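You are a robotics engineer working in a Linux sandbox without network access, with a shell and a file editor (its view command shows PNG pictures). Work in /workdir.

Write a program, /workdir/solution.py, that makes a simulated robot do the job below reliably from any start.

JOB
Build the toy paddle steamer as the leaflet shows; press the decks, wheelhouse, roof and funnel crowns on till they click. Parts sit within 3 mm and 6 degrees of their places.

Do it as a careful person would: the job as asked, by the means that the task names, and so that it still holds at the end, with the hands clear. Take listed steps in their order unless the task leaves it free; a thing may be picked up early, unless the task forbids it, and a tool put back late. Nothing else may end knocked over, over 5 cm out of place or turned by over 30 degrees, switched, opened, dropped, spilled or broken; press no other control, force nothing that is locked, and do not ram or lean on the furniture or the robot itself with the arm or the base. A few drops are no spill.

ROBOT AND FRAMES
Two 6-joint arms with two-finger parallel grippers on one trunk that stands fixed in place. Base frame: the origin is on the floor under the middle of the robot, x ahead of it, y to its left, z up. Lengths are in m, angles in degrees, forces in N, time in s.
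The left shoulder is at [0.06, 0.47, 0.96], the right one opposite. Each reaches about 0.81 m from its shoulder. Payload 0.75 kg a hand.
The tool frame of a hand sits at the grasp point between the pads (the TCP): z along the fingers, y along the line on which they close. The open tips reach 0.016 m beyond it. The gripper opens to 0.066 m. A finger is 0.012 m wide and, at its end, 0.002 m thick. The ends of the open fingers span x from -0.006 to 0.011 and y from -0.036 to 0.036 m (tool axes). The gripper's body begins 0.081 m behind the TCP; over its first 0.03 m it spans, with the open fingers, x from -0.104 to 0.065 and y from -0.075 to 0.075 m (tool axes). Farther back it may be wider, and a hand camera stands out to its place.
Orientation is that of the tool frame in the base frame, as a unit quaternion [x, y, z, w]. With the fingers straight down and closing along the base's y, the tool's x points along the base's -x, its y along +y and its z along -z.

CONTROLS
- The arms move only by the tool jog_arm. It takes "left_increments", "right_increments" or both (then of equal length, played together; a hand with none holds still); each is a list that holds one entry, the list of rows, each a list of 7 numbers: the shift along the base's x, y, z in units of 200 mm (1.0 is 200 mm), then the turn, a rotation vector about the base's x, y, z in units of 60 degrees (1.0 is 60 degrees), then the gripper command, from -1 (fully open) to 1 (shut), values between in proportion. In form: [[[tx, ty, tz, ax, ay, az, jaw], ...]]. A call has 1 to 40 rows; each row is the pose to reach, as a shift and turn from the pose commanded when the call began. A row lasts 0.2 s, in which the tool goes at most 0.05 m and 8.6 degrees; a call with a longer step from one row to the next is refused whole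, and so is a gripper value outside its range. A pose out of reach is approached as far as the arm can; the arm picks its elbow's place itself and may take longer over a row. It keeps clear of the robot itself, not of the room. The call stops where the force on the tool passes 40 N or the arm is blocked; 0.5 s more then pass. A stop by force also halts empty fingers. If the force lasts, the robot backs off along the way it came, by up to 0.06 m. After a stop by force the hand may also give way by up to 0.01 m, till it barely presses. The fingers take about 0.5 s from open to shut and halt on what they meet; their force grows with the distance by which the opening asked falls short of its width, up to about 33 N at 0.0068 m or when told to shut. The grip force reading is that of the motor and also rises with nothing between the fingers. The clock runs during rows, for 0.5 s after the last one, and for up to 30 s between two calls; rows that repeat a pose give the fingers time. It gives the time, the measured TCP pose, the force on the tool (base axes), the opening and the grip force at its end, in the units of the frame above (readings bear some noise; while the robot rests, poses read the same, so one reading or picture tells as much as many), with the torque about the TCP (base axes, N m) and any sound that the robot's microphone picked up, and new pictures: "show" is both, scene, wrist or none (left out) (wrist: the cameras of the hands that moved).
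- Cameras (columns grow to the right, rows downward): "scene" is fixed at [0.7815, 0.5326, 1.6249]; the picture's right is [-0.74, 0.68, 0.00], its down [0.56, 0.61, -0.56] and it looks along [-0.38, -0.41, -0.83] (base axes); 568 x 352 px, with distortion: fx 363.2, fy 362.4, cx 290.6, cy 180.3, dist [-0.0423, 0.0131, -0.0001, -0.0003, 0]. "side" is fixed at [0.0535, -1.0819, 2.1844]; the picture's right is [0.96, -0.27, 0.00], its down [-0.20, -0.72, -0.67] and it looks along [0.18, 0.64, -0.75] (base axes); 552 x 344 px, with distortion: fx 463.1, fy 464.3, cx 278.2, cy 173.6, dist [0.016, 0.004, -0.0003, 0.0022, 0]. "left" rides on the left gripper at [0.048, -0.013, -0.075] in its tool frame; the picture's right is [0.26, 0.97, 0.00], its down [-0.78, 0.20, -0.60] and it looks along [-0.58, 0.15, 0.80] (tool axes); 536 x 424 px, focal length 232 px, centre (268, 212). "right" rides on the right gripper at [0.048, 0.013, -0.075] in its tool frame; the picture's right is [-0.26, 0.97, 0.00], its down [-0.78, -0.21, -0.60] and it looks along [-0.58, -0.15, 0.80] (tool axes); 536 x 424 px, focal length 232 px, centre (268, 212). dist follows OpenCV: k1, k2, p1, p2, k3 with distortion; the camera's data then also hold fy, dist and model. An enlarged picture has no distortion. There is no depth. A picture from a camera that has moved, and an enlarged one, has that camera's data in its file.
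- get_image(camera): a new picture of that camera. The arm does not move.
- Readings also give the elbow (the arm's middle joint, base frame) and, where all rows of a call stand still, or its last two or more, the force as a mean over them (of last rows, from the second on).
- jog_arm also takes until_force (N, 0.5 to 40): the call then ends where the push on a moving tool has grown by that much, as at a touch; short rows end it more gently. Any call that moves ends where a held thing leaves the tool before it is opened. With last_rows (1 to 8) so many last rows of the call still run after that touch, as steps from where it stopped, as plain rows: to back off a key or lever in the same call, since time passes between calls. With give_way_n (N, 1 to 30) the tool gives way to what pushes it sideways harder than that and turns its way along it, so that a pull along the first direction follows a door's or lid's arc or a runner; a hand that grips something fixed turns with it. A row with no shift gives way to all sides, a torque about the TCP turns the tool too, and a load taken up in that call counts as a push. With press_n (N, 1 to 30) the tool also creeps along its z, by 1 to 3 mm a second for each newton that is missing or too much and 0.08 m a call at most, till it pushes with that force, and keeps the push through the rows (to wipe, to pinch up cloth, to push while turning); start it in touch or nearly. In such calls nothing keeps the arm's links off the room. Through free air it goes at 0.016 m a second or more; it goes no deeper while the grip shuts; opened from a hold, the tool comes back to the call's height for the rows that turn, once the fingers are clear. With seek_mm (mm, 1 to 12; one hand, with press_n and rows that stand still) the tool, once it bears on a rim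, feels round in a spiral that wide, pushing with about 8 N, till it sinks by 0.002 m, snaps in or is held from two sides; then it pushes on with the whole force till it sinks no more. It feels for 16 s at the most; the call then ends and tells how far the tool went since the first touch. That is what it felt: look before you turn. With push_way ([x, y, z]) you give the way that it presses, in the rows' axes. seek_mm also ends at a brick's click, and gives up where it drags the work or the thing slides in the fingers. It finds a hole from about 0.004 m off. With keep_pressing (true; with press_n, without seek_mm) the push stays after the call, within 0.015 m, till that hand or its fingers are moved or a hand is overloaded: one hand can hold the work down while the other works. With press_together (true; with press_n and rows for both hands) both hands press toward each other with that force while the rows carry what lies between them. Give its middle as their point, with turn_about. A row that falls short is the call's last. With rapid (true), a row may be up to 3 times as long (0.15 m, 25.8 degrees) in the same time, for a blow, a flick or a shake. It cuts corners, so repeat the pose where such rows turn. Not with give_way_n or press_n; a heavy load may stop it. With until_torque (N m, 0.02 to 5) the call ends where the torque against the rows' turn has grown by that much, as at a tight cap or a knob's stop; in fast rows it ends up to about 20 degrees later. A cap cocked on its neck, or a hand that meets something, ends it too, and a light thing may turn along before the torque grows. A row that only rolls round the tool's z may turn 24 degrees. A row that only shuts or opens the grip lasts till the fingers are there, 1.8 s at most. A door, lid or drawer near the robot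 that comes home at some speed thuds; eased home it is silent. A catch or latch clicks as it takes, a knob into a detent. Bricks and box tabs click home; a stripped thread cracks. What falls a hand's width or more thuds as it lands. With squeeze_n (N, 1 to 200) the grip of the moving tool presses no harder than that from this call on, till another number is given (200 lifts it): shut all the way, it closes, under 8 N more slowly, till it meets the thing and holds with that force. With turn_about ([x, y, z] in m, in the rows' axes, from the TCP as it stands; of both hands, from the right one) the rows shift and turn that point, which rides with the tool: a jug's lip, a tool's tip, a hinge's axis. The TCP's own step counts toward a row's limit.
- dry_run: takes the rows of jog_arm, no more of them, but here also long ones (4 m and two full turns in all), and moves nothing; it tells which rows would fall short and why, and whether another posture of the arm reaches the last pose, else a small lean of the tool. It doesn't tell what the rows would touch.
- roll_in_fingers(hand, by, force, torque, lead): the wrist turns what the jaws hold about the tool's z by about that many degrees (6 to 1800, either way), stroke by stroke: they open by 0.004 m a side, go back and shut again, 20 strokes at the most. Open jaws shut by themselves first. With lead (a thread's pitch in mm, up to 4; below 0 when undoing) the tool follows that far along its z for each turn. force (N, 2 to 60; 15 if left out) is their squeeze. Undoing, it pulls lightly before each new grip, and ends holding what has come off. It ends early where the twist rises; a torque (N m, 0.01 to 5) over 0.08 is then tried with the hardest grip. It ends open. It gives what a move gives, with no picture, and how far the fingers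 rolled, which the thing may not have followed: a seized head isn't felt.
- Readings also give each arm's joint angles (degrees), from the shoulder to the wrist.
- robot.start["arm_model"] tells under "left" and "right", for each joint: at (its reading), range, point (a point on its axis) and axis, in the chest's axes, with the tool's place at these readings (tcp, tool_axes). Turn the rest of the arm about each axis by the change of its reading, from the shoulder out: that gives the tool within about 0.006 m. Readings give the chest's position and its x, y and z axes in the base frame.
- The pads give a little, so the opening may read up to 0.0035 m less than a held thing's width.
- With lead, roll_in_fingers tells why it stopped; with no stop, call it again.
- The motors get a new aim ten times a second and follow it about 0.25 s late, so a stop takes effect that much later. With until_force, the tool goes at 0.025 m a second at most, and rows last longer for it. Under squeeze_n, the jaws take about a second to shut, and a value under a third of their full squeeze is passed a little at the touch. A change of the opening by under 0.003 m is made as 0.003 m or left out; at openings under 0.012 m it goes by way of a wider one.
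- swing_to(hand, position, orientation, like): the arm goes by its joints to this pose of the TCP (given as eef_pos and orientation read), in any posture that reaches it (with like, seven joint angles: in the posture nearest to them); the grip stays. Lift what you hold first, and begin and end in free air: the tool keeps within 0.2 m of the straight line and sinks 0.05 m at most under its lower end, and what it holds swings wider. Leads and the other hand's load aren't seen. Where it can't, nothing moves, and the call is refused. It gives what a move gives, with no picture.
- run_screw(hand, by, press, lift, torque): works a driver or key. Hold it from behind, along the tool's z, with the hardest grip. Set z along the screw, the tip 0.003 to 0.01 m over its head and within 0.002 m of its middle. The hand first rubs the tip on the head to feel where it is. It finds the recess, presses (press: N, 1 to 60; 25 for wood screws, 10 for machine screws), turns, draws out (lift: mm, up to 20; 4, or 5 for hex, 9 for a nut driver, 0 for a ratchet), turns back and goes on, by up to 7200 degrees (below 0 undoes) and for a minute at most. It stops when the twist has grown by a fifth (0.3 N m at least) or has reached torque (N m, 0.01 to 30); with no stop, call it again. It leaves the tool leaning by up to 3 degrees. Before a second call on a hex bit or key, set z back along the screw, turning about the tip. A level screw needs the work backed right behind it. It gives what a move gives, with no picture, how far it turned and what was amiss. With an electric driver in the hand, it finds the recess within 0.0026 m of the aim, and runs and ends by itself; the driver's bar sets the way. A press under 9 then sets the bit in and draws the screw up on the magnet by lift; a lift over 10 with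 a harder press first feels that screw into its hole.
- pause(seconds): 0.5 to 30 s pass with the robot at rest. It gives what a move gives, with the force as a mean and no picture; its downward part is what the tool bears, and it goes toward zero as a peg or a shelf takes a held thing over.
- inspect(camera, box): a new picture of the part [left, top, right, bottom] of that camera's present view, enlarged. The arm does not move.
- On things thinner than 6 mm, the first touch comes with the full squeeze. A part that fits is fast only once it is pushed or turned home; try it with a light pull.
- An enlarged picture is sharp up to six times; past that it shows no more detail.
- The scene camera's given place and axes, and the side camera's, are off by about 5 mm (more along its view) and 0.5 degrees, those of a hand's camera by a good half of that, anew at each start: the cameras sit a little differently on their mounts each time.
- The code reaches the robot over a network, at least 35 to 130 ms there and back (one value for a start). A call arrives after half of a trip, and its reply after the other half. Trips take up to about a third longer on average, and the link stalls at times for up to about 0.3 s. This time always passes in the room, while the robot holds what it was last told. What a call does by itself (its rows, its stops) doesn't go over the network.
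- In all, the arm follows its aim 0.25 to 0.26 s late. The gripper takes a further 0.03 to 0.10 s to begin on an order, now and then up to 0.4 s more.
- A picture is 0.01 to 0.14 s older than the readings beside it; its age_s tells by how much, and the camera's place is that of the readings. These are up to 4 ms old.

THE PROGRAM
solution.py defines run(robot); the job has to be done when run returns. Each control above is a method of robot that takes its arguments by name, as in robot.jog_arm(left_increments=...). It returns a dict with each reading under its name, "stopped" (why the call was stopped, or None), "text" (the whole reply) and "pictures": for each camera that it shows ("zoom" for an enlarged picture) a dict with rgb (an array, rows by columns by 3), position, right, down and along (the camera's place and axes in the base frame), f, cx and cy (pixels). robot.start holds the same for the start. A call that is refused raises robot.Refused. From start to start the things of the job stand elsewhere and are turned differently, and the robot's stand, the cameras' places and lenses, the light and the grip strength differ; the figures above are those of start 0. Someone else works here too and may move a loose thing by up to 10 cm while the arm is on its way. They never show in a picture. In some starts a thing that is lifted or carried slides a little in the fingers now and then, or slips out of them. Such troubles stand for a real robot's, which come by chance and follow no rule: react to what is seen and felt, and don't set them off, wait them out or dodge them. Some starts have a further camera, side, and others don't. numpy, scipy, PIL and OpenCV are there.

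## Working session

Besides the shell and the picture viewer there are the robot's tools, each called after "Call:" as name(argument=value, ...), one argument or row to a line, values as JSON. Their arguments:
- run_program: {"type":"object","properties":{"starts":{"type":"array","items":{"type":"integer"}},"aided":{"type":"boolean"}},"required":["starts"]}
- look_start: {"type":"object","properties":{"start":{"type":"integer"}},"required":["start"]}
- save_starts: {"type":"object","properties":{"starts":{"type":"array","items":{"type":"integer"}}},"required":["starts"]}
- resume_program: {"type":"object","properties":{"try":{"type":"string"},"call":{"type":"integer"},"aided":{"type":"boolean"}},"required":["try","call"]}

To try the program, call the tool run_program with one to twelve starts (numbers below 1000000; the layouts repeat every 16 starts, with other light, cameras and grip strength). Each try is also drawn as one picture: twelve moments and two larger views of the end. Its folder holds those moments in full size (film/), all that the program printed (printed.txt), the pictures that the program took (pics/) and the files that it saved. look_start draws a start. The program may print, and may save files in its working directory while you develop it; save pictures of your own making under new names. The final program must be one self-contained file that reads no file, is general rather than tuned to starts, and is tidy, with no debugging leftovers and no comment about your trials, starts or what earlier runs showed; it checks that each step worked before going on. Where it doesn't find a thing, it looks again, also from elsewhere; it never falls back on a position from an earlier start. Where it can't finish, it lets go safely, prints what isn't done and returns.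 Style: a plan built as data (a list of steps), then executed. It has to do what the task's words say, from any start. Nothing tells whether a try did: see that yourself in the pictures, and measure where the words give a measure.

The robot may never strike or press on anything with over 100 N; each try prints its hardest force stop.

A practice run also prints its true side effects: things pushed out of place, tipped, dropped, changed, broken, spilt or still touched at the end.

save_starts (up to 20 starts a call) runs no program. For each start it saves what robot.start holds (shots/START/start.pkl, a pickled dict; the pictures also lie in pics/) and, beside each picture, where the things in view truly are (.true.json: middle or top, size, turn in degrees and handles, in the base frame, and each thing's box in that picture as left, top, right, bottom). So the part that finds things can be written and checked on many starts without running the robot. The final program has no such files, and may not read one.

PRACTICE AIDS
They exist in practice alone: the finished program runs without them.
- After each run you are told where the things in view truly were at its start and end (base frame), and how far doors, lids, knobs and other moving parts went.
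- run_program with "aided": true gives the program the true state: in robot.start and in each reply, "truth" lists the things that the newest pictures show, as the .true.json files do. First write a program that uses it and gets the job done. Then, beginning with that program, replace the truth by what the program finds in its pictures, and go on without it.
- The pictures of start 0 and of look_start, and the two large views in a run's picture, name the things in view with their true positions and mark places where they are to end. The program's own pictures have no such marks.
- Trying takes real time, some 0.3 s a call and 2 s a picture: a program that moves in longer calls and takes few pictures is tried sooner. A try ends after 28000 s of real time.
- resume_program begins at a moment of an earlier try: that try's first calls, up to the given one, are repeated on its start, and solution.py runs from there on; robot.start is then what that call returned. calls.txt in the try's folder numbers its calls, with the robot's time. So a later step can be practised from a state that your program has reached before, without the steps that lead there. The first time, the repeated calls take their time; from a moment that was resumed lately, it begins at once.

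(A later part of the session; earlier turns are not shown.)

```bash
cd /workdir && cat src/d_sight.py src/e_belief.py
```

```text
from c_parts import *


# ---------------------------------------------------------------- pictures

WOOD = np.array([0.80, 0.69, 0.53], np.float32)     # the table's colour once balanced

# Ranges of hue (degrees), saturation and value in a balanced picture.
COLOURS = {
    'table': ((28, 48), (0.23, 0.48), (0.30, 1.20)),
    'beech': ((24, 42), (0.36, 0.75), (0.25, 1.20)),
    'red': ((-20, 9), (0.38, 1.00), (0.12, 1.30)),
    'orange': ((13, 29), (0.68, 1.00), (0.20, 1.30)),
    'yellow': ((41, 60), (0.52, 1.00), (0.30, 1.40)),
    'green': ((85, 155), (0.30, 1.00), (0.10, 1.20)),
    'teal': ((158, 200), (0.30, 1.00), (0.12, 1.20)),
    'blue': ((205, 240), (0.40, 1.00), (0.12, 1.30)),
    'brown': ((12, 30), (0.55, 0.95), (0.12, 0.65)),
    'white': ((-180, 180), (0.00, 0.19), (0.50, 2.00)),
    'steel': ((-180, 180), (0.00, 0.19), (0.35, 2.00)),
    'grey': ((-180, 180), (0.00, 0.25), (0.15, 0.62)),
    'black': ((-180, 180), (0.00, 1.00), (0.00, 0.30)),
}


def likeness(colour, hsv):
    """How well (0 to 1) each of these pixels passes for a colour."""
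    if colour == 'striped':
        return np.maximum(likeness('orange', hsv), likeness('white', hsv))
    (h0, h1), (s0, s1), (v0, v1) = COLOURS[colour]
    hue = np.abs((hsv[..., 0] - (h0 + h1) / 2 + 180) % 360 - 180) - (h1 - h0) / 2
    saturation = np.maximum(s0 - hsv[..., 1], hsv[..., 1] - s1)
    value = np.maximum(v0 - hsv[..., 2], hsv[..., 2] - v1)
    return np.clip(1 - np.maximum(hue / 6, np.maximum(saturation, value) / 0.08), 0, 1)


def camera_pose(picture):
    axes = np.array([picture['right'], picture['down'], picture['along']], float).T
    return frame(picture['position'], turn(turn_vector(axes)))


def wood_colour(picture):
    """The colour that the table has in a picture which shows much of it."""
    pixels = picture['rgb'][::4, ::4].astype(np.float32) / 255
    hue, saturation, value = cv2.split(cv2.cvtColor(pixels, cv2.COLOR_RGB2HSV))
    wooden = (abs(hue - 39) < 17) & (abs(saturation - 0.33) < 0.19) & (value > 0.35)
    return np.median(pixels[wooden & (value >= np.percentile(value[wooden], 30))], axis=0)


class Picture:
    """A hand camera's picture, colour-balanced on the table's wood."""

    def __init__(self, picture, wood):
        self.focal = picture['f']
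        self.centre = np.array([picture['cx'], picture['cy']]) - 0.5
        raw = cv2.GaussianBlur(picture['rgb'].astype(np.float32) / 255, (0, 0), 0.8)
        self.size = np.array(raw.shape[1::-1])
        self.rgb = raw * (WOOD / wood)

    def project(self, points):
        """The pixels of points given in the camera's frame."""
        return points[..., :2] / np.maximum(points[..., 2:], 0.005) * self.focal + self.centre

    def rays(self, pixels):
        flat = (pixels - self.centre) / self.focal
        return unit(np.concatenate([flat, np.ones_like(flat[..., :1])], -1))

    def shows(self, pixels, border=3):
        return ((pixels >= border) & (pixels <= self.size - 1 - border)).all(-1)

    def sample(self, pixels):
        return cv2.remap(self.rgb, pixels.astype(np.float32), None, cv2.INTER_LINEAR,
                         borderMode=cv2.BORDER_REPLICATE)


# ---------------------------------------------------------------- fitting a shape to edges

class Outline:
    """Points on the edges that a shape would show; poses are in the camera's frame."""

    def __init__(self, picture, shape, pose, others):
        segments = shape.segments(-pose[:3, 3] @ pose[:3, :3])
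        distance = length(carry(pose, shape.middle))
        which, along = dotted(segments, max(shape.radius / 45, 1 * MM, 3 * distance / picture.focal))
        step = segments[which, 1] - segments[which, 0]
        local = segments[which, 0] + along[:, None] * step
        points = carry(pose, local)
        placed = [(shape, pose)] + others
        rows = np.flatnonzero(picture.shows(picture.project(points)))
        step = unit(step) @ pose[:3, :3].T
        grazing = 1 / np.maximum(length(np.cross(step, unit(points))), 0.25)
        rows = rows[cast(placed, unit(points[rows]))[0] > length(points[rows]) - 1.3 * MM * grazing[rows]]
        points, step, count = points[rows], step[rows], len(rows)
        pixels = picture.project(points)
        tangent = unit(picture.project(points + step * 0.1 * MM) - pixels)
        across = tangent[:, ::-1] * (1, -1)
        gap = np.maximum(0.4 * MM * picture.focal / points[:, 2:], 1.3)
        sides = np.concatenate([pixels - gap * across, pixels + gap * across])
        depth, owner, colour, normal = (
            values.reshape(2, count, *values.shape[1:]) for values in cast(placed, picture.rays(sides)))
        depth = np.minimum(depth, 9) - length(points)
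        slack = (1.5 * MM + 4 * gap[:, 0] * points[:, 2] / picture.focal) * grazing[rows]
        rim = (colour[0] != colour[1]) | (owner[0] != owner[1])
        crease = (np.sum(normal[0] * normal[1], -1) < 0.8) | (abs(depth[0] - depth[1]) > slack)
        own = ((owner == 0) & (abs(depth) < 1.5 * slack)).any(0)
        covered = ((owner > 0) & (depth < -slack)).any(0)
        keep = (rim | crease) & own & ~covered
        self.which, self.along = which[rows][keep], along[rows][keep]
        self.local, self.pixels, self.across = local[rows][keep], pixels[keep], across[keep]
        self.colours = colour[:, keep]
        self.contrast = self.colours[0] != self.colours[1]

    def evidence(self, picture, reach):
        """For each point, how much each offset across the edge looks like that edge.

        Gives the scores (zero but at gradient peaks) and the offsets' sub-pixel places.
        """
        steps = np.arange(-reach - 3, reach + 4)
        grid = self.pixels[:, None] + steps[:, None] * self.across[:, None]
        along = (self.across[:, ::-1] * (1, -1))[:, None]
        rgb = (picture.sample(grid - along) + picture.sample(grid + along)) / 2
        slope = length(rgb[:, 2:] - rgb[:, :-2])
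        before, here, after = slope[:, 1:-3], slope[:, 2:-2], slope[:, 3:-1]
        peak = (here >= before) & (here > after)
        place = steps[3:-3] + np.where(peak, (after - before) / (4 * here - 2 * (before + after) + 1e-9), 0)
        hsv = cv2.cvtColor(rgb, cv2.COLOR_RGB2HSV)
        like = np.zeros((2,) + rgb.shape[:2])
        for colour in set(self.colours.ravel()):
            for side, chosen in enumerate(self.colours == colour):
                like[side, chosen] = likeness(colour, hsv[chosen])
        own = np.stack([like[0, :, :-6], like[1, :, 6:]])
        beyond = np.stack([like[0, :, 6:], like[1, :, :-6]])
        own = np.maximum(own, np.stack([like[0, :, 1:-5], like[1, :, 5:-1]]))
        own = np.where((self.colours == 'table')[..., None], np.maximum(own, 0.7 * (1 - beyond[::-1])), own)
        fitting = (0.25 + 0.75 * own[0]) * (0.25 + 0.75 * own[1])
        strength = here ** 2 / (here ** 2 + 0.035 ** 2)
        return peak * strength * fitting * np.where(self.contrast, 1, 0.6)[:, None], place

    def offsets(self, picture, pose):
        """The points' offsets across their edges at this pose, and the rates by twist."""
        points = carry(pose, self.local)
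        offset = np.sum((picture.project(points) - self.pixels) * self.across, 1)
        depth = points[:, 2:]
        rate = np.c_[self.across, -np.sum(self.across * points[:, :2] / depth, 1)] * picture.focal / depth
        return offset, np.c_[rate, np.cross(points - pose[:3, 3], rate)]


@dataclass
class Fit:
    pose: np.ndarray            # in the camera's frame
    information: np.ndarray     # what the edges tell about a twist of that pose
    pull: np.ndarray            # and which way they pull it
    quality: float              # the share of the outline that was found
    outline: Outline


DRAWS = np.random.default_rng(0).standard_normal((5, 400, 6))


def root(covariance):
    values, vectors = np.linalg.eigh(covariance)
    return vectors * np.sqrt(np.maximum(values, 1e-14))


def best_draw(score, rates, start):
    """The whitened twist near `start` under which the outline meets most evidence."""
    reach = score.shape[1] // 2
    rows = np.arange(0, len(score), 1 + len(score) // 200)
    score, rates = score[rows], rates[rows]
    steps = np.arange(-reach, reach + 1)
    best, mean, scatter = start, start, np.eye(6) * 1.2
    for draws in DRAWS:
        blur = max(1.0, 0.35 * np.median(length(rates @ scatter)))
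        kernel = np.exp(-0.5 * ((steps[:, None] - steps) / blur) ** 2)
        soft = np.pad((score ** 3 @ kernel ** 3) ** (1 / 3), ((0, 0), (1, 1)))
        tries = np.vstack([best, mean + draws @ scatter.T])
        columns = np.clip(np.rint((tries - start) @ rates.T).astype(int) + reach + 1, 0, 2 * reach + 2)
        merit = soft[np.arange(len(rows)), columns].mean(1) - 0.004 * np.sum(tries ** 2, 1)
        elite = tries[np.argsort(-merit)[:20]]
        best, mean = elite[0], elite[:8].mean(0)
        scatter = root((elite - mean).T @ (elite - mean) / len(elite) + 0.03 * scatter @ scatter.T)
    return best


def fit_shape(picture, shape, pose, covariance, others):
    """Fit a shape to the picture's edges, from a pose known to within `covariance`."""
    scale = root(covariance)
    state = np.zeros(6)
    for coarse in (True, True, False):
        outline = Outline(picture, shape, nudged(pose, scale @ state), others)
        if len(outline.local) < 12:
            return None
        rates = outline.offsets(picture, nudged(pose, scale @ state))[1] @ scale
        doubt = np.percentile(length(rates), 80)
        score, place = outline.evidence(picture, int(np.clip(3 * doubt + 4, 6, 60)) if coarse else 6)
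        if coarse:
            state = best_draw(score, rates, state)
        noise = np.hypot(0.35, 0.12 * MM * picture.focal / carry(pose, outline.local)[:, 2])
        rows = np.arange(len(score))
        for width in (4, 3, 2, 1.5, 1.5):
            offset, rates = outline.offsets(picture, nudged(pose, scale @ state))
            miss = place - offset[:, None]
            merit = score / (1 + (miss / (width * noise[:, None])) ** 2 / 2) ** 2
            choice = merit.argmax(1)
            miss, merit = miss[rows, choice], merit[rows, choice]
            weight = merit / noise ** 2 / (1 + merit.sum() / 30)
            information, pull = rates.T @ (rates * weight[:, None]), rates.T @ (weight * miss)
            change = np.linalg.solve(scale.T @ information @ scale + np.eye(6), scale.T @ pull - state)
            state = state + change
        if np.percentile(abs(offset), 90) < 2.5:
            break
    outline.found, outline.merit, outline.miss = place[rows, choice], merit, miss  # DEV
    worth = np.where(outline.contrast, 1, 0.3)
    quality = np.average(np.minimum(merit / 0.35, 1), weights=worth)
    return Fit(nudged(pose, scale @ state), information, pull - information @ scale @ change, quality, outline)
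from d_sight import *


# ---------------------------------------------------------------- arm kinematics

SHOULDERS = {'left': np.array([0.06, 0.47, 0.96]), 'right': np.array([0.06, -0.47, 0.96])}
AXES = (Z, Y, Y, X, Y, X)
LINKS = np.array([(0, 0, 0), (0.05955, 0, 0.3), (0.3, 0, 0), (0, 0, 0), (0, 0, 0), (0.1998, 0, 0)])
TOOL_AXES = np.array([[0, 0, 1.0], [0, 1, 0], [-1, 0, 0]])


def forward(angles):
    """The tool's pose from the shoulder at these joint angles, and its twist for each joint's turn."""
    point, rotation, axes, points = np.zeros(3), np.eye(3), [], []
    for axis, angle, link in zip(AXES, angles, LINKS):
        axes.append(rotation @ axis)
        points.append(point)
        rotation = rotation @ turn(axis * angle)
        point = point + rotation @ link
    return frame(point, rotation @ TOOL_AXES), np.c_[np.cross(axes, point - points), axes].T


def joints_for(poses):
    """The joint angles for one tool pose or a stack of them; NaN where out of reach."""
    wrist = poses[..., :3, 3] - LINKS[5, 0] * poses[..., :3, 2]
    span, upper, fore = length(wrist), length(LINKS[1]), LINKS[2, 0]
    crook = math.atan2(LINKS[1, 0], LINKS[1, 2])
    with np.errstate(invalid='ignore'):
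        bend = np.arccos((span ** 2 - upper ** 2 - fore ** 2) / (2 * upper * fore))
        rise = np.arccos((span ** 2 + upper ** 2 - fore ** 2) / (2 * span * upper))
    waist = np.arctan2(wrist[..., 1], wrist[..., 0])
    shoulder = math.pi / 2 - crook - rise - np.arcsin(wrist[..., 2] / span)
    elbow = bend + crook - math.pi / 2
    dip = shoulder + elbow
    ahead = np.stack([np.cos(waist) * np.cos(dip), np.sin(waist) * np.cos(dip), -np.sin(dip)], -1)
    beside = np.stack([-np.sin(waist), np.cos(waist), 0 * waist], -1)
    rest = np.stack([ahead, beside, np.cross(ahead, beside)], -2) @ poses[..., :3, :3] @ TOOL_AXES.T
    return np.stack([waist, shoulder, elbow,
                     np.arctan2(rest[..., 1, 0], -rest[..., 2, 0]),
                     np.arccos(np.clip(rest[..., 0, 0], -1, 1)),
                     np.arctan2(rest[..., 0, 1], rest[..., 0, 2])], -1)


# ---------------------------------------------------------------- what is believed

class Belief:
    """One Kalman filter over the arms' errors, the table's height and all things' poses."""

    def __init__(self):
        self.mean, self.covariance = np.zeros(0), np.zeros((0, 0))

    def new_slot(self):
        self.mean, self.covariance = np.pad(self.mean, (0, 6)), np.pad(self.covariance, (0, 6))
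        return slice(len(self.mean) - 6, len(self.mean))

    def reset(self, slot, covariance):
        self.mean[slot] = self.covariance[slot] = self.covariance[:, slot] = 0
        self.covariance[slot, slot] = covariance

    def absorb(self, observer, node, pose, information, pull=np.zeros(6)):
        """Take in a measurement of the node's pose in the observer's frame."""
        prior = self.mean
        for _ in range(2):
            expected, rates = node.seen_from(observer)
            shared = self.covariance @ rates.T
            gain = shared @ np.linalg.inv(np.eye(6) + information @ rates @ shared)
            miss = twist_between(pose, expected) + rates @ (prior - self.mean)
            self.mean = prior + gain @ (pull - information @ miss)
        reduced = self.covariance - gain @ information @ shared.T
        self.covariance = (reduced + reduced.T) / 2


class Node:
    """A frame whose pose in its parent's frame is a base pose and an uncertain twist."""

    def __init__(self, belief, parent, base, covariance):
        self.belief, self.slot = belief, belief.new_slot()
        self.put(parent, base, covariance)

    def put(self, parent, base, covariance):
        self.parent, self.base = parent, base
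        self.belief.reset(self.slot, covariance)

    @property
    def local(self):
        return nudged(self.base, self.belief.mean[self.slot])

    @property
    def pose(self):
        return self.parent.pose @ self.local if self.parent else self.local

    def rates(self):
        """The frame's twist for a change of each entry of the belief."""
        rates = np.zeros((6, len(self.belief.mean)))
        if not self.parent:
            rates[:, self.slot] = np.eye(6)
            return rates
        rotation = self.parent.pose[:3, :3]
        rates[:, self.slot] = in_axes(rotation)
        return rates + lever(rotation @ self.local[:3, 3]) @ self.parent.rates()

    def seen_from(self, other):
        """The frame's pose in another frame, and the rates of that."""
        own, theirs = self.pose, other.pose
        rates = self.rates() - lever(own[:3, 3] - theirs[:3, 3]) @ other.rates()
        return inverse(theirs) @ own, in_axes(theirs[:3, :3].T) @ rates

    def doubt_from(self, other):
        """The frame's pose in another frame, and the covariance of that."""
        pose, rates = self.seen_from(other)
        return pose, rates @ self.belief.covariance @ rates.T

    def loosen(self, covariance):
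        self.belief.covariance[self.slot, self.slot] += covariance

    def fade(self, share, covariance):
        """Forget this share of what is known about the twist, which then has `covariance`."""
        belief, keep = self.belief, math.sqrt(1 - share)
        belief.mean[self.slot] *= keep
        belief.covariance[self.slot] *= keep
        belief.covariance[:, self.slot] *= keep
        self.loosen(covariance * share)

    def attach(self, parent):
        """From now on ride with another frame, from the present pose."""
        pose, rates = self.seen_from(parent)
        shared = rates @ self.belief.covariance
        self.parent, self.base = parent, pose
        self.belief.mean[self.slot] = 0
        self.belief.covariance[self.slot], self.belief.covariance[:, self.slot] = shared, shared.T
        self.belief.covariance[self.slot, self.slot] = shared @ rates.T


class Linkage(Node):
    """An arm's tool frame: its joints stand at their readings plus uncertain offsets."""

    def __init__(self, belief, shoulder):
        super().__init__(belief, shoulder, None, np.diag((np.array([0.7, 0.5, 0.6, 2, 1.7, 2.5]) * DEG) ** 2))
        self.angles, self.cache = np.zeros(6), (None, None)

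    @property
    def offsets(self):
        return self.belief.mean[self.slot]

    def solved(self):
        angles = self.angles + self.offsets
        if not np.array_equal(angles, self.cache[0]):
            self.cache = angles, forward(angles)
        return self.cache[1]

    @property
    def local(self):
        return self.solved()[0]

    def rates(self):
        rates = super().rates()
        rates[:, self.slot] = rates[:, self.slot] @ self.solved()[1]
        return rates
```

```bash
cd /workdir && cat src/f_arm.py src/g_bench.py src/h_plan.py
```

```text
from e_belief import *


# ---------------------------------------------------------------- driving an arm

STIFFNESS = np.array([43, 265, 227, 78, 37, 10.4])              # of the joints, N m per radian
PLAY = np.array([0.26, 0.78, 0.48, 0.08, 0.15, 0.28]) * DEG     # how far a joint trails its command
JITTER = np.array([0.06, 0.12, 0.18, 0.13, 0.2, 0.2]) * DEG     # and how much that scatters
PINCH = np.array([3.1, 0, 15.5]) * MM                           # where the fingertips hold, in the tool
WIDEST = 66 * MM
STEADY = dict(give_way_n=30)                                    # the arm tracks small steps best this way


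@functools.cache
def finger_pair(gap):
    """The fingers in the tool's frame, this many millimetres apart."""
    tip = (17.2, -1.9, 8.2, 0.06, 1.66), (-40, -21.9, 19.3, 5.5, 27.2)
    root = (-39.9, -22, 23, 5.5, 27), (-48, -26, 28, 6.3, 28), (-57, -27, 29, 7, 28), (-82, -21, 22, 7.5, 28)
    return Shape(*[
        Solid('black', Loft([[(x, sign * (y + gap / 2), z) for x, y in ((x0, y0), (x1, y0), (x1, y1), (x0, y1))]
                             for z, x0, x1, y0, y1 in levels]), exact=levels is tip)
        for levels in (tip, root) for sign in (1, -1)])


def sag(angles):
    """How far its own weight turns each joint from its command."""
    upper = LINKS[1, 0] * math.cos(angles[1]) + LINKS[1, 2] * math.sin(angles[1])
    fore = LINKS[2, 0] * math.cos(angles[1] + angles[2])
    torque = -2.5 * forward(angles)[1][2] + (0, 15 * upper + 4.5 * fore, 4.5 * fore, 0, 0, 0)
    return torque / STIFFNESS


class Arm:
    def __init__(self, robot, belief, side):
        self.robot, self.side = robot, side
        self.shoulder = Node(belief, None, frame(SHOULDERS[side]), spread(7, 4, 4, 0.4, 0.4, 0))
        self.linkage = Linkage(belief, self.shoulder)
        self.tool = Node(belief, self.linkage, at(), spread(0, 0, 0, 0, 0, 0))
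        self.read(robot.start)
        mount = inverse(self.reading) @ camera_pose(robot.start['pictures'][side])
        self.camera = Node(belief, self.tool, mount, spread(2.5, 2.5, 3, 0.2, 0.2, 0.2))
        self.command = self.angles - sag(self.angles)
        self.play = PLAY.copy()
        self.servo_doubt = np.array([np.diag([play, play / 4]) ** 2 for play in PLAY])
        self.gap = WIDEST
        self.load = None

    def read(self, reply):
        self.reply = reply
        self.reading = frame(reply[f'{self.side}_eef_pos'],
                             Rotation.from_quat(reply[f'{self.side}_orientation']).as_matrix())
        self.opening = reply[f'{self.side}_opening']
        angles = joints_for(shifted(self.reading, -SHOULDERS[self.side]))
        travel = min(length(angles - self.linkage.angles) / (20 * DEG), 1)
        self.tool.fade(travel, spread(0.3, 0.3, 0.3, 0.1, 0.1, 0.1))
        self.tool.loosen(spread(0.1, 0.1, 0.1, 0.04, 0.04, 0.04))
        self.angles = self.linkage.angles = angles

    def angles_for(self, poses):
        """The joint readings at which the tool truly has these poses."""
        return joints_for(inverse(self.shoulder.pose) @ poses) - self.linkage.offsets

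    def pose_at(self, angles):
        return self.shoulder.pose @ forward(angles + self.linkage.offsets)[0]

    @property
    def fingers(self):
        return finger_pair(round(self.opening / MM * 2) / 2)

    def send(self, commands, **options):
        """Command the joints through these angles, one row each."""
        steps = []
        for before, after in zip([self.command] + commands, commands):
            twist = twist_between(forward(before)[0], forward(after)[0])
            count = 1 + int(max(length(twist[:3]) / (46 * MM), length(twist[3:]) / (8 * DEG)))
            steps += list(np.linspace(before, after, count + 1)[1:])
        for first in range(0, len(steps), 40):
            origin, rows = forward(self.command)[0], []
            for self.command in steps[first:first + 40]:
                twist = twist_between(origin, forward(self.command)[0])
                rows.append([*twist[:3] / 0.2, *twist[3:] / (60 * DEG), 1 - 2 * self.gap / WIDEST])
            self.read(self.robot.jog_arm(**{f'{self.side}_increments': [np.array(rows).tolist()]}, **options))

    def follow(self, path, speed=0.16, free=True, **options):
        """Take the joints along a path of angles, allowing for their sag and play."""
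        path = np.array([self.angles, *path])
        poses = [forward(angles)[0] for angles in path]
        twists = np.array([twist_between(*pair) for pair in zip(poses, poses[1:])])
        rows = np.r_[0, np.cumsum(np.maximum(length(twists[:, :3]) / (0.2 * speed), length(twists[:, 3:]) / (6 * DEG)))]
        count = math.ceil(rows[-1] + 0.5)
        times = np.minimum(np.arange(1, count + 1) / (count - 0.5), 1) * rows[-1]
        commands, before = [], self.angles
        lean = np.clip((self.command - self.angles + sag(self.angles)) / self.play, -0.99, 0.99)
        for angles in np.stack([np.interp(times, rows, column) for column in path.T], 1):
            moving = abs(angles - before) > JITTER / 2
            lean, before = np.where(moving, np.sign(angles - before), lean), np.where(moving, angles, before)
            commands.append(angles - sag(angles) + lean * self.play)
        self.send(commands + commands[-1:], **options)
        if free:
            self.learn_servo(lean, length(path[-1] - path[0]))

    def learn_servo(self, lean, travel):
        """From where a free move ended, correct each joint's supposed command and its play."""
        lead = self.command - self.angles + sag(self.angles)
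        lean = np.where((abs(lean) < 1) & (abs(lead) > self.play), np.sign(lead), lean)
        self.servo_doubt[:, 0, 0] += JITTER ** 2 * min(0.15 + travel / (10 * DEG), 4)
        for joint in np.flatnonzero(abs(lean) == 1):
            shared = self.servo_doubt[joint] @ (1, lean[joint])
            gain = shared / (shared @ (1, lean[joint]) + JITTER[joint] ** 2)
            miss = lead[joint] - lean[joint] * self.play[joint]
            self.command[joint] -= gain[0] * miss
            self.play[joint] = np.clip(self.play[joint] + gain[1] * miss, PLAY[joint] / 2, PLAY[joint] * 1.6)
            self.servo_doubt[joint] -= np.outer(gain, shared)

    def slide(self, pose, speed=0.1, free=True):
        """Take the tool straight to a pose."""
        start = self.pose_at(self.angles)
        twist = twist_between(start, pose @ inverse(self.tool.local))
        count = 1 + int(length(twist[:3]) / (8 * MM))
        self.follow([self.angles_for(nudged(start, twist * (k + 1) / count)) for k in range(count)],
                    speed, free, **STEADY)

    def grip(self, gap, **options):
        self.gap = gap
        self.send([self.command], **STEADY, **options)

    def push(self, force, point, rows=5):
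        """Lean on what the tool touches at a point with this force."""
        rates = in_axes(self.shoulder.pose[:3, :3]) @ self.linkage.solved()[1]
        torque = force @ (lever(point - self.tool.pose[:3, 3]) @ rates)[:3]
        goal = self.angles - sag(self.angles) + torque / STIFFNESS
        self.send(list(np.linspace(self.command, goal, rows + 1)[1:]))
from f_arm import *


# ---------------------------------------------------------------- the things on the table

class Thing(Node):
    def __init__(self, kind, parent, base, covariance):
        super().__init__(parent.belief, parent, base, covariance)
        self.kind, self.shape = kind, kind.shape

    @property
    def corners(self):
        return carry(self.pose, self.shape.corners)


GOOD_FIT = 0.45


class Bench:
    """The table, the things on it and the two arms, as far as they are known."""

    def __init__(self, robot):
        self.robot, self.belief = robot, Belief()
        self.table = Node(self.belief, None, at(z=740), spread(0, 0, 10, 0, 0, 0))
        self.arms = [Arm(robot, self.belief, side) for side in SHOULDERS]
        self.wood = {}
        self.things = []

    def photograph(self, arm, points=None):
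        """A picture from the arm's camera, enlarged about these points if any are given."""
        box = None
        if points is not None:
            whole = self.robot.start['pictures'][arm.side]
            size = np.array(whole['rgb'].shape[1::-1])
            seen = carry(inverse(arm.camera.pose), points)
            pixels = seen[:, :2] / np.maximum(seen[:, 2:], 0.01) * whole['f'] + (whole['cx'], whole['cy'])
            low, high = np.clip([pixels.min(0), pixels.max(0)], 0, size)
            half = size / 2 * np.clip(((high - low + 24) / size).max(), 1 / 6, 1)
            middle = np.clip((low + high) / 2, half, size - half)
            if half[0] < 0.45 * size[0]:
                box = [round(value) for value in (*middle - half, *middle + half)]
        if box:
            picture = self.robot.inspect(camera=arm.side, box=box)['pictures']['zoom']
        else:
            picture = self.robot.get_image(camera=arm.side)['pictures'][arm.side]
        if arm not in self.wood:
            self.wood[arm] = wood_colour(picture)
        return Picture(picture, self.wood[arm])

    def in_view(self, arm, but=None):
        """All that may hide a thing from the arm's camera, as (shape, pose in the camera's frame)."""
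        view = inverse(arm.camera.pose)
        return ([(thing.shape, view @ thing.pose) for thing in self.things if thing is not but]
                + [(arm.fingers, inverse(arm.camera.local))])

    def measure(self, arm, picture, thing):
        """Refine a thing's pose from a picture; tells how well it fits, or None if it is hidden."""
        fit = fit_shape(picture, thing.shape, *thing.doubt_from(arm.camera), self.in_view(arm, thing))
        if fit is None or len(fit.outline.local) < 30:
            return None
        if fit.quality > GOOD_FIT:
            self.belief.absorb(arm.camera, thing, fit.pose, fit.information, fit.pull)
        return fit.quality

    def measure_fingers(self, arm):
        """Find from the fingers' picture how the camera sits on its hand."""
        picture = self.photograph(arm)
        pose, covariance = arm.tool.doubt_from(arm.camera)
        fit = fit_shape(picture, arm.fingers, pose, covariance, [])
        if fit and fit.quality > GOOD_FIT:
            self.belief.absorb(arm.camera, arm.tool, fit.pose, fit.information / 3, fit.pull / 3)
        return picture
from g_bench import *


# ---------------------------------------------------------------- keeping clear of things

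CLEARANCES = np.array([0, 1, 2, 3, 5, 8]) * MM
CROWDING = np.array([np.inf, 12, 5, 2.5, 1, 0.4, 0])    # the cost of keeping none, one, ... of them


class Relief:
    """The height of the table and the things on it, on a grid of millimetres."""
    CORNER, CELLS = np.array([0.0, -0.8]), np.array([1000, 1600])

    def __init__(self, placed, table_height):
        heights = np.full(self.CELLS, table_height, np.float32)
        for shape, pose in placed:
            cells = self.cells(carry(pose, shape.corners))
            (x0, y0), (x1, y1) = cells.min(0), cells.max(0) + 1
            ground = np.mgrid[x0:x1, y0:y1].reshape(2, -1).T * MM + self.CORNER
            eye = carry(pose, shape.middle) + 100 * Z
            rays = unit(np.c_[ground, np.full(len(ground), table_height)] - eye)
            top = eye[2] + cast([(shape, shifted(pose, -eye))], rays)[0] * rays[:, 2]
            heights[x0:x1, y0:y1] = np.maximum(heights[x0:x1, y0:y1], top.reshape(x1 - x0, y1 - y0))
        self.layers = [heights]
        for step in np.diff(CLEARANCES):
            disc = cv2.getStructuringElement(cv2.MORPH_ELLIPSE, (2 * round(step / MM) + 1,) * 2)
            self.layers.append(cv2.dilate(self.layers[-1], disc) + np.float32(step / 2))

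    def cells(self, points):
        return np.clip(np.rint((points[..., :2] - self.CORNER) / MM).astype(int), 0, self.CELLS - 1)

    def headroom(self, points, layer=-1):
        """How far each set of points could sink before it touches a layer."""
        cells = self.cells(points)
        return (points[..., 2] - self.layers[layer][cells[..., 0], cells[..., 1]]).min(-1)

    def crowding(self, points):
        """The cost of the clearance that each set of points keeps."""
        cells = self.cells(points) @ (self.CELLS[1], 1)
        return CROWDING[sum((points[..., 2] > layer.ravel()[cells]).all(-1) for layer in self.layers)]


@functools.cache
def hand_points(gap):
    """Points on the hand, in the tool's frame, with the fingers this many millimetres apart."""
    points = []
    for solid in finger_pair(gap).solids:
        first, last = solid.body.outlines[[0, -1]]
        for share in (0, 0.05, 0.12, 0.2, 0.3, 0.42, 0.56, 0.7, 0.85) if solid.exact else (0, 0.25, 0.5, 0.75):
            outline = (first + share * (last - first)) * (1 if solid.exact else (1.3, 1, 1))
            points += [outline + k / 4 * (np.roll(outline, 1, 0) - outline) for k in range(4)]
    for x0, x1, y, z in ((-28, 28, 80, -76), (36, 72, 36, -62), (-110, -36, 32, -84), (-110, 72, 45, -140)):
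        grid = np.mgrid[x0:x1:1j * ((x1 - x0) // 14 + 2), -y:y:1j * (y // 7 + 2), z:z + 1]
        points.append(grid.reshape(3, -1).T * MM)
    return np.concatenate(points)


def carry_all(poses, points):
    return points @ poses[..., :3, :3].swapaxes(-1, -2) + poses[..., None, :3, 3]


# ---------------------------------------------------------------- choosing grasps

LOWEST = np.array([-120, -70, -68, -165, 17, -165]) * DEG
HIGHEST = np.array([120, 66, 80, 165, 118, 165]) * DEG


@dataclass
class Grasps:
    poses: np.ndarray       # of the tool in the part's frame, by grasp and by look-alike turn of the part
    widths: np.ndarray
    costs: np.ndarray


@functools.cache
def grasps_of(kind):
    rows = []
    for *point, heading, width, cost in kind.pinches:
        if heading == 'up':
            bases = [turn(X * 90 * DEG), turn(-X * 90 * DEG)]
        else:
            headings = np.arange(0, 360, 15) if heading is None else np.array([heading, heading + 180])
            bases = [turn(Z * (angle - 90) * DEG) for angle in headings[:max(1, len(headings) // len(kind.turns))]]
        for base, pitch in itertools.product(bases, np.arange(0, 360, 5)):
            rotation = base @ turn(Y * pitch * DEG)
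            rows.append((kind.turns @ frame(np.array(point) * MM - rotation @ PINCH, rotation), width * MM, cost))
    return Grasps(*map(np.array, zip(*rows)))


def strain(arm, poses):
    """How awkward these tool poses, and those a little above them, are for the arm; inf if out of reach."""
    total = (np.arccos(np.clip(-poses[..., 2, 2], -1, 1)) / (22 * DEG)) ** 2
    for lift in (0, 40):
        angles = arm.angles_for(at(z=lift) @ poses)
        spare = np.minimum(angles - LOWEST, HIGHEST - angles).min(-1)
        total = total + np.where(spare > 0, np.exp(-abs(spare) / (6 * DEG)), np.inf)
    sight = unit(poses[..., :3, :3] @ (PINCH - arm.camera.base[:3, 3]))
    return np.where(poses[..., 2, 2] < -0.5, total + 5 * np.maximum(-sight[..., 2] - 0.85, 0), np.inf)


def grasp_costs(arm, relief, kind, pose):
    """For each grasp of a part at a pose: its cost, its best look-alike turn and the gap to open to."""
    grasps = grasps_of(kind)
    poses = pose @ grasps.poses
    strains = strain(arm, poses)
    costs, gaps = np.full(strains.shape, np.inf), np.zeros(strains.shape)
    for width, (spare, cost) in itertools.product(set(grasps.widths), ((16, 0), (10, 0.3), (6, 1))):
        gap = min(round(width / MM + spare), 66)
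        chosen = np.nonzero((strains + cost < costs) & (grasps.widths == width)[:, None])
        total = strains[chosen] + cost + relief.crowding(carry_all(poses[chosen], hand_points(gap)))
        gaps[chosen] = np.where(total < costs[chosen], gap * MM, gaps[chosen])
        costs[chosen] = np.minimum(total, costs[chosen])
    rows, turns = np.arange(len(costs)), costs.argmin(1)
    return costs[rows, turns], turns, gaps[rows, turns]
```

```bash
cd /workdir && cat x1.py solution.py rec.py lab.py txt.py lst.py mont.py show.py plot.py; sed -n 1,60p pshapes.py
```

```text
import os; os.environ['OPENBLAS_NUM_THREADS']='1'
import sys,time,pickle; sys.path[:0]=['/workdir','/workdir/src']
from h_plan import *
import g_bench
from rec import Rec
import pshapes
np.set_printoptions(suppress=True,linewidth=200,precision=2)
U=np.repeat([MM,DEG],3)
KK=dict(hull=HULL,main=MAIN_DECK,upper=UPPER_DECK,saloon=SALOON,house=WHEELHOUSE,roof=ROOF,motor=MOTOR,ballast=BALLAST,pillar=PILLAR,funnel=FUNNEL,crown=CROWN,mast=MAST,flag=FLAG,ring=RING,wheel=WHEEL,rack=RACK)
_fs=fit_shape; FITS=[]
def fs(pic,shape,pose,cov,oth):
    f=_fs(pic,shape,pose,cov,oth)
    if f: FITS.append((f.outline,f.pose))
    return f
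g_bench.fit_shape=fs
class Ex:
    def __init__(s,robot):
        s.r=Rec(robot); s.b=Bench(s.r); s.L,s.R=s.b.arms; os.makedirs('o',exist_ok=True); s.lab=open('lab.pkl','wb')
    def say(s,*a): print(f'[{s.r.n}]',*a,file=open('log.txt','a'))
    def add(s,k,T):
        z=s.z0; t=Thing(KK[k],s.b.table,shifted(T,-Z*z),spread(3,3,.1,.05,.05,2) if k!='wheel' else spread(3,3,.3,1,1,2)); s.b.things.append(t); return t
    def of(s,kind): return [t for t in s.b.things if t.kind is kind]
    def relief(s,but=None,extra=[]): return Relief([(t.shape,t.pose) for t in s.b.things if t is not but]+extra,s.b.table.pose[2,3])
    def look(s,arm,things,points=None,tag=''):
        pic=s.b.photograph(arm,points); FITS.clear(); out=[]; Q={}
        for t in things:
            p=t.seen_from(arm.camera)[0]; q=Q[t]=s.b.measure(arm,pic,t); d=twist_between(p,t.seen_from(arm.camera)[0])/U
            if q is not None: out.append(f'{t.kind.name} {q:.2f} d{length(d[:3]):.1f}/{length(d[3:]):.1f}')
        pickle.dump((s.r.n,tag,arm.side,s.b.wood[arm],arm.opening,inverse(arm.camera.local),arm.camera.pose,[(t.kind.name,t.seen_from(arm.camera)[0],Q.get(t)) for t in s.b.things]),s.lab); s.lab.flush()
        cv2.imwrite(f'o/{s.r.n}.png',pshapes.draw(pic,FITS)); s.say('look',tag,'; '.join(out))
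    def travel(s,arm,pose):
        rel=s.relief(arm.load); pts=hand_points(round(arm.gap/MM))
        if arm.load: pts=np.r_[pts,carry(arm.load.local,arm.load.shape.corners)]
        q1=arm.angles_for(pose); P=np.array([arm.pose_at(q) for q in np.linspace(arm.angles,q1,40)])
        need=P[:,2,3]-rel.headroom(carry_all(P,pts))+0.015
        z=np.minimum(np.maximum.accumulate(need),np.maximum.accumulate(need[::-1])[::-1]); z=np.array([z[max(0,i-3):i+4].max() for i in range(40)])
        P[:,2,3]=np.maximum(P[:,2,3],z)
        arm.follow([*arm.angles_for(P),q1])
    def settle(s,arm,goal,tol=.6,n=3,tag='',speed=.08):
        es=[]
        for i in range(n):
            arm.slide(goal(),speed); e=twist_between(goal(),arm.tool.pose)/U; es.append(e)
            if length(e[:2])<tol and abs(e[2])<2*tol: break
        s.say('settle',tag,*[e[:3].round(1) for e in es])
    def state(s,arm,tag=''):
        r=arm.reply; h=arm.side
        s.say(tag,'open %.1f'%(arm.opening/MM),'gf',r[h+'_grasp_force'],'F',r[h+'_contact_force'],{k:v for k,v in r.items() if not k.startswith(('left_','right_','chest','left joints','right joints')) and k not in('t','text','pictures','truth') and v})
    def plan(s,t,goal,arms=None,lift=0):
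        r0=s.relief(); goal=at(z=lift)@goal; r1=s.relief(t,[(t.shape,goal)]); G=grasps_of(t.kind); best=None
        for arm in arms or s.b.arms:
            c0,k0,g0=grasp_costs(arm,r0,t.kind,t.pose); c1,k1,g1=grasp_costs(arm,r1,t.kind,goal); c=c0+c1+G.costs; i=c.argmin()
            s.say('plan',t.kind.name,arm.side,'%.1f+%.1f (%.1f %.1f)'%(c0[i],c1[i],c0.min(),c1.min()),'tilt %.0f'%(angle_between((t.pose@G.poses[i,k0[i]])[:3,2],-Z)/DEG),g0[i],g1[i])
            if best is None or c[i]<best[0]: best=(c[i],arm,G.poses[i,k0[i]],G.poses[i,k1[i]]@inverse(G.poses[i,k0[i]]),g0[i],g1[i])
        return best[1:] if best[0]<np.inf else None
    def pick(s,arm,t,grasp,gap,**kw):
        arm.gap=gap; g=lambda h=0:(lambda:at(z=h)@t.pose@grasp)
        top=(t.corners[:,2].max()-carry(g()(),PINCH)[2])/MM
        s.travel(arm,g(top+25)()); s.look(arm,[t],t.corners,'hover')
        s.settle(arm,g(top+4),1.5,2,'over'); s.settle(arm,g(),.7,3,'at'); s.look(arm,[t],t.corners,'at')
        arm.grip(0,**kw); s.state(arm,'grip'); t.attach(arm.tool); t.loosen(spread(.7,1,.7,2,2,2)); arm.load=t
        arm.slide(at(z=25)@arm.tool.pose,.06); s.state(arm,'lift'); s.look(arm,[t],t.corners,'held'); s.say('inhand',twist_between(grasp,inverse(t.local))/U)
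    def place(s,arm,t,carrier,seat,depth,gap,lift=0,force=3):
        rnd=len(t.kind.turns)==ROUND
        def err(): return in_axes(carrier.pose[:3,:3].T)@twist_between(carrier.pose@seat,t.pose)/U
        g=lambda h=0:(lambda:at(z=h)@carrier.pose@seat@inverse(t.local))
        chain=[carrier]
        while isinstance(chain[-1].parent,Thing): chain.append(chain[-1].parent)
        s.travel(arm,g(depth+25)()); t.loosen(spread(.3,.3,.3,1,1,1)); s.look(arm,chain[::-1]+[t],None,'wide')
        s.settle(arm,g(depth+7),1.5,2,'over'); s.look(arm,chain[::-1]+[t],np.r_[t.corners,carry(carrier.pose@seat,t.shape.corners)],'over')
        s.settle(arm,g(depth+2),.6,3,'mouth'); s.say('err',err().round(1))
        arm.slide(g(lift)(),.03,False); s.state(arm,'in'); s.say('err',err().round(1))
        if force: arm.push(-Z*force,carry(arm.tool.pose,PINCH)); s.state(arm,'push'); s.say('err',err().round(1))
        chain[-1].loosen(spread(.5,.5,0,0,0,.3)); t.loosen(spread(.5,.5,.5,1,1,1)); s.look(arm,chain[::-1]+[t],t.corners,'in'); s.say('err',err().round(1))
        return err,chain
    def release(s,arm,t,carrier,gap,err,chain):
        arm.push(-Z*0,carry(arm.tool.pose,PINCH),3); s.say('err',err().round(1)); t.attach(carrier); arm.load=None; arm.grip(gap); arm.slide(at(z=25)@arm.tool.pose,.06)
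        t.loosen(spread(.5,.5,1.5,1,1,1)); chain[-1].loosen(spread(.5,.5,0,0,0,.3)); s.look(arm,chain[::-1]+[t],t.corners,'after'); s.say('ERR',t.kind.name,err().round(1))
    def do(s,t,carrier,seat,depth,lift=0,force=3,click=(),arms=None,**kw):
        p=s.plan(t,carrier.pose@seat,arms,lift)
        if not p: return s.say('NO PLAN')
        arm,grasp,sym,g0,g1=p; s.pick(arm,t,grasp,g0,**kw); err,chain=s.place(arm,t,carrier,seat@sym,depth,g1,lift,force)
        for f in click:
            arm.push(-Z*f,carry(arm.tool.pose,PINCH),3); s.state(arm,f'push {f}'); s.say('err',err().round(1))
            if 'click' in arm.reply['text']: break
        s.release(arm,t,carrier,g1,err,chain); t.base=t.base@inverse(sym); return arm
    def park(s,arm):
        m=1 if arm.side=='left' else -1; s.travel(arm,ori(.3,.4*m,1.0,0,0))
    def survey(s):
        s.park(s.R); s.travel(s.L,ori(.33,.08,.98,-20,0)); s.b.photograph(s.L)
        parts=[pshapes.truth_pose(t) for t in s.r.truth if t['tilt']<3 or 'wheel' in t['name']]; s.z0=parts[0][1][2,3]
        parts.append(('rack',[T for k,T in parts if k=='mast'][0]@at(z=-4)))
        for k,T in parts: s.add(k,T)
        s.b.table.put(None,at(z=s.z0/MM),spread(0,0,4,0,0,0))
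        order=sorted(s.b.things,key=lambda t:-t.shape.radius+(t.kind is RACK))
        for arm,m in((s.L,1),(s.R,-1)):
            for x,y,z,yaw,t in((0.33,0.08,0.98,-20,0),(0.45,0.08,0.94,-20,18),(0.33,0.24,0.98,-50,0)):
                s.travel(arm,ori(x,m*y,z,m*yaw,t)); s.b.measure_fingers(arm); s.look(arm,order)
            s.park(arm); s.say(arm.linkage.offsets/DEG,s.b.belief.mean[arm.camera.slot]/U)
def ori(x,y,z,yaw,t): return frame((x,y,z),turn(Z*yaw*DEG)@turn(-Y*t*DEG)@np.diag([-1.,1,-1]))
import sys; sys.path.insert(0,'/workdir')
from x1 import *
def run(robot):
    e=Ex(robot); e.survey(); hull=e.of(HULL)[0]; main=e.of(MAIN_DECK)[0]; A=[e.L]
    e.do(e.of(MOTOR)[0],hull,at(-52.7,0,4),7.2,arms=A)
    e.do(e.of(BALLAST)[0],hull,at(30.2,0,4),7.2,lift=3,force=0,arms=A)
    e.do(main,hull,at(-4.2,0,28),8,click=(6,10,14,18,22,26),arms=A)
    e.do(e.of(SALOON)[0],main,at(-5,0,8),9.4,arms=A)
    for t,(x,y) in zip(e.of(PILLAR),((54,19),(54,-19),(-64,19),(-64,-19))): e.do(t,main,at(x,y,.7),7.3,arms=A)
    e.park(e.L)
"""Recording wrapper for development."""
import pickle
class Rec:
    def __init__(s,robot):
        s.r=robot; s.start=robot.start; s.Refused=robot.Refused; s.f=open('rec.pkl','wb'); s.n=0; s.truth=robot.start.get('truth'); s.t=0
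        pickle.dump(('start',{},dict(robot.start)),s.f)
    def __getattr__(s,name):
        def call(**kw):
            out=getattr(s.r,name)(**kw); s.n+=1; s.t=out.get('t',s.t)
            if out.get('truth'): s.truth=out['truth']
            pickle.dump((name,kw,dict(out)),s.f); s.f.flush(); return out
        return call
def records(path):
    f=open(path,'rb')
    while True:
        try: yield pickle.load(f)
        except EOFError: return
from x1 import *
from rec import records
from mont import mont
import c_parts
BYNAME={k.name:k for k in vars(c_parts).values() if isinstance(k,Kind)}
def labelled(run):
    R=list(records(run+'/rec.pkl')); out={}
    for n,tag,side,wood,opening,tool,cam,things in records(run+'/lab.pkl'):
        out[n]=dict(raw=list(R[n][2]['pictures'].values())[0],tag=tag,wood=wood,fingers=(finger_pair(round(opening*2000)/2),tool),cam=cam,things=things,side=side)
    return out
def ortho(L,name,z,x0,x1,y0,y1,s=8):
    pic=Picture(L['raw'],L['wood']); T=[p for k,p,q in L['things'] if k==name][0]
    g=np.mgrid[y1:y0:-1/s,x0:x1:1/s]; P=np.stack([g[1],g[0],0*g[0]+z],-1)*MM
    im=(np.clip(pic.sample(pic.project(carry(T,P))),0,1)[...,::-1]**.6*255).astype(np.uint8).copy()
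    for x in range(int(np.ceil(x0/5))*5,int(x1),5):
        u=int((x-x0)*s); cv2.line(im,(u,im.shape[0]//2-4),(u,im.shape[0]//2+4),(0,255,0)); cv2.putText(im,str(x),(u-10,im.shape[0]//2+16),0,.35,(0,255,0))
    return im
import sys; from rec import records
for i,(n,kw,r) in enumerate(records(sys.argv[1]+'/rec.pkl')):
    d={k:v for k,v in r.items() if not k.startswith(('left_','right_','chest','left joints','right joints')) and k not in('t','text','pictures','truth','arm_model','stops so far') and v}
    if d or (len(sys.argv)>2 and i in eval(sys.argv[2])): print(i,n,r.get('t'),r.get('left_opening'),r.get('right_opening'),d)
import json,glob,sys,collections
for s in ([int(a) for a in sys.argv[1:]] or range(16)):
    seen={}
    for f in glob.glob(f'shots/{s}/pics/*.true.json'):
        j=json.load(open(f))
        for t in j['things']:
            seen[(t['name'],tuple(t['centre']))]=t
        ex=[k for k in j if k not in('time_s','things')]
        if ex: print(ex)
    print('---',s,len(seen))
    for k,t in sorted(seen.items()):
        print('  ',t['name'],t['centre'],t['size'],t['yaw'],t['tilt'],t['foot_top_z'],{a:b for a,b in t.items() if a not in('name','centre','size','yaw','tilt','foot_top_z','box')} or '')
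import sys,cv2,numpy as np
def mont(ims,cols,out,scale=1,labels=None):
    ims=[cv2.imread(i) if isinstance(i,str) else i for i in ims]
    if scale!=1: ims=[cv2.resize(i,None,fx=scale,fy=scale,interpolation=cv2.INTER_AREA if scale<1 else cv2.INTER_CUBIC) for i in ims]
    h=max(i.shape[0] for i in ims);w=max(i.shape[1] for i in ims)
    rows=(len(ims)+cols-1)//cols
    M=np.zeros((rows*h,cols*w,3),np.uint8)
    for k,i in enumerate(ims):
        if i.ndim==2: i=cv2.cvtColor(i,cv2.COLOR_GRAY2BGR)
        M[k//cols*h:k//cols*h+i.shape[0],k%cols*w:k%cols*w+i.shape[1]]=i
        if labels: cv2.putText(M,str(labels[k]),(k%cols*w+3,k//cols*h+14),0,0.5,(0,255,255),1,cv2.LINE_AA)
    cv2.imwrite(out,M)
if __name__=='__main__':
    mont(sys.argv[4:],int(sys.argv[2]),sys.argv[1],float(sys.argv[3]),[a.split('/')[-1][:-4] for a in sys.argv[4:]])
import pickle,sys,cv2,numpy as np
from mont import mont
def load(p): return pickle.load(open(p,'rb'))
if __name__=='__main__':
    st,log=load(sys.argv[1])
    idx=eval(sys.argv[2]); cols=int(sys.argv[3]); sc=float(sys.argv[4])
    mont([log[i]['rgb'][:,:,::-1].copy() for i in idx],cols,'v/a.png',sc,[f"{i} {log[i]['tag']}" for i in idx])
import numpy as np,cv2
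C=[(0,0,255),(0,160,0),(255,0,0),(0,160,200),(200,0,200),(160,160,0),(0,0,0),(120,120,120)]
def plot(Y,X=None,w=460,h=300,title='',dots=False):
    Y=np.asarray(Y,float); Y=Y.reshape(len(Y),-1); X=np.arange(len(Y)) if X is None else np.asarray(X,float)
    im=np.full((h,w,3),255,np.uint8); lo,hi=np.nanmin(Y),np.nanmax(Y)+1e-9
    px=40+(X-X.min())/(np.ptp(X)+1e-9)*(w-50)
    for v in np.linspace(lo,hi,5):
        y=int(h-20-(v-lo)/(hi-lo)*(h-40)); cv2.line(im,(40,y),(w-10,y),(220,220,220)); cv2.putText(im,f'{v:.2f}',(0,y+4),0,0.35,(0,0,0))
    for k in range(Y.shape[1]):
        p=np.c_[px,h-20-(Y[:,k]-lo)/(hi-lo)*(h-40)]; p=p[np.isfinite(p[:,1])].astype(np.int32)
        if dots: [cv2.circle(im,tuple(map(int,a)),2,C[k%8],-1) for a in p]
        else: cv2.polylines(im,[p],False,C[k%8],1,cv2.LINE_AA)
    cv2.putText(im,f'{title}  x {X.min():.2f}..{X.max():.2f}',(45,12),0,0.4,(0,0,0)); return im
import sys; sys.path.insert(0,'/workdir/src')
from d_sight import *
import json,os
VAL=json.load(open('/workdir/dims.json')) if os.path.exists('/workdir/dims.json') else {}
USED={}
def build(kind,over={}):
    def d(n,v):
        k=kind+'.'+n; VAL.setdefault(k,v); USED.setdefault(kind,{})[k]=1
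        return VAL[k]+over.get(k,0)
    return globals()['_'+kind](d)
def _hull(d):
    H=d('H',36); st=d('stern',-94); w=d('w',36); c=d('fil',1.0)
    xs=(70,78,88,98,108,116,124,131,135)
    out=np.array(mirrored([(st,w-1.2),(st+1.2,w),(60,w)]+[(x,d(f'yy{x}',y)) for x,y in zip(xs,(35.9,35.3,33,30,26.4,21.9,15.5,9.4,5.4))]+[(d('tip',137.6),1.6)]))
    def inset(c):
        e=unit(np.roll(out,-1,0)-out); n=np.c_[e[:,1],-e[:,0]]; m=np.roll(n,1,0); return out+c*(n+m)/(1+np.sum(n*m,1))[:,None]
    body=Loft([[(x,y,z) for x,y in inset(k)] for k,z in((d('fb',1.),0),(0,d('fb',1.)),(0,H-c),(c,H))])
    r0,r1,rw=d('r0',-89),d('r1',81),d('rw',29.7); L=d('ledge',26); F=d('floor',3)
    rec=prism(mirrored([(r0,rw),(d('cx',69),rw),(r1,d('cy',18))]),L,H+.01)
    h0,h1=d('h0',-85),d('h1',68)
    hold=block(h1-h0,2*d('hw',25),F,L+.01,(h0+h1)/2)
    S=[Solid('red',body,[rec,hold,peg(d('mr',4.7),H-14,H+.01,d('mx',95))]),Solid('red',peg(d('br',4.5),H,48,d('bx',121),bevel=d('bb',1)))]
    ph=d('ph',7); t=d('pt',2)
    for n,x,a,b in(('m',-52,46,24),('b',27,58,20)):
        x=d(n+'px',x);a=d(n+'pa',a);b=d(n+'pb',b)
        S.append(Solid('red',block(a+2*t,b+2*t,F,ph,x),[block(a,b,F,ph-d('pc',1.2)+.01,x),Loft([[(x+i*(a/2+k),j*(b/2+k),z) for i,j in((1,1),(-1,1),(-1,-1),(1,-1))] for k,z in((0,ph-d('pc',1.2)),(d('pc',1.2),ph+.01))])]))
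    yi,yo,oz,ot=d('oi',27),d('oo',35),d('oz',16),d('ot',34); sx,sw,sz,cw,cz=d('sx',-123),d('sw',3),d('sz',24),d('scw',5),d('scz',31)
    for m in(1,-1):
        a,b=sorted((m*yi,m*yo))
        S.append(Solid('red',block(st+140,yo-yi,oz,ot,(st-140)/2,m*(yi+yo)/2),[plate([(sx-sw,cz),(sx+sw,cz),(sx+cw,ot+.01),(sx-cw,ot+.01)],a-.01,b+.01),plate([(sx-sw,sz),(sx+sw,sz),(sx+sw,cz+.01),(sx-sw,cz+.01)],a-.01,b+.01)]))
    return Shape(*S)
def rblock(a,b,z0,z1,c): return Loft([[(i*(a/2-k),j*(b/2-k),z) for i,j in((1,1),(-1,1),(-1,-1),(1,-1))] for k,z in((c,z0),(0,z0+c),(0,z1-c),(c,z1))])
def _main(d):
    T=d('T',8); hy=d('hy',19)
    holes=[h for x in(d('hx0',-63),d('hx1',55)) for y in(hy,-hy) for h in bore(d('hr',4),d('lo',1.),T,x,y,d('sink',1))+[Lathe([(5,-.01),(d('hr',4),d('lo',1.))],x,y)]]
    return Shape(Solid('yellow',prism(mirrored([(-84,29),(d('cx',72.5),29),(84,d('cy',17.5))]),0,T),holes),Solid('white',block(d('ba',68),d('bb',32),T,d('top',17),d('bx',-4),bevel=d('bev',1))))
def _upper(d):
    T=d('T',8); hy=d('hy',19);hx=d('hx',59)
    holes=[h for x in(hx,-hx) for y in(hy,-hy) for h in bore(d('hr',4),d('lo',1.),T,x,y,d('sink',1))+[Lathe([(5,-.01),(d('hr',4),d('lo',1.))],x,y)]]
    return Shape(Solid('white',rblock(d('a',138),d('b',55),0,T,d('f',.7)),holes),Solid('white',block(d('ba',21),d('bb',31),T,d('bt',13),d('bx',35),bevel=d('bev',1))),
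      *[Solid('white',peg(d('pr',4.7),T,d('pt',20),x,bevel=d('pb',1))) for x in(d('p0',-36),d('p1',-3))])
def _saloon(d): return Shape(Solid('blue',block(76,40,0,26),[block(d('a',70),d('b',34),-.01,26.01)]))
def _house(d): H=d('H',24); return Shape(Solid('teal',block(d('A',28),d('B',38),0,H),[block(d('a',22),d('b',32),-.01,H+.01)]))
def _roof(d):
    z0,z1=d('z0',5),d('z1',8)
    return Shape(Solid('red',rblock(d('A',32),d('B',42),z0,z1,d('f',.5))),Solid('red',block(21,31,0,z0),exact=False),Solid('yellow',peg(d('kr',5),z1,d('kt',18),bevel=d('kb',1.2))))
def _motor(d): return Shape(Solid('grey',block(44,22,0,d('H',18))))
def _ballast(d): return Shape(Solid('steel',block(56,18,13.9,14)),Solid('table',block(56,18,0,13.9)))
def _pillar(d):
    r=d('pr',3.5); z=d('z',7)
    return Shape(Solid('white',peg(d('r',6),d('z0',7),40-z)),Solid('white',peg(r,40-z,40,bevel=d('b',.8))),Solid('white',peg(r,0,d('z0',7))))
def _funnel(d):
    r=d('r',9); b0,b1=d('b0',27),d('b1',33); hr=d('hr',5)
    return Shape(Solid('yellow',peg(r,0,b0),[peg(hr,-.01,b0+.01)]),Solid('red',peg(r+.2,b0,b1),[peg(r,b0-.01,b1+.01)]),Solid('yellow',peg(r,b0,44),bore(hr,b0,44,sink=d('s',1))))
def _crown(d):
    return Shape(Solid('black',peg(d('r',12.5),0,d('H',13)),bore(d('hr',5),d('zz',8),d('H',13),sink=d('s',2))+[peg(9.8,-.01,d('zz',8))]))
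def _mast(d):
    z0,z1=14,d('z1',76)
    return Shape(Solid('brown',peg(d('r',6),z0,z1)),Solid('brown',peg(d('pr',3),z1,94,bevel=d('b',.8))),Solid('brown',peg(4.2,0,z0)))
def _flag(d):
```

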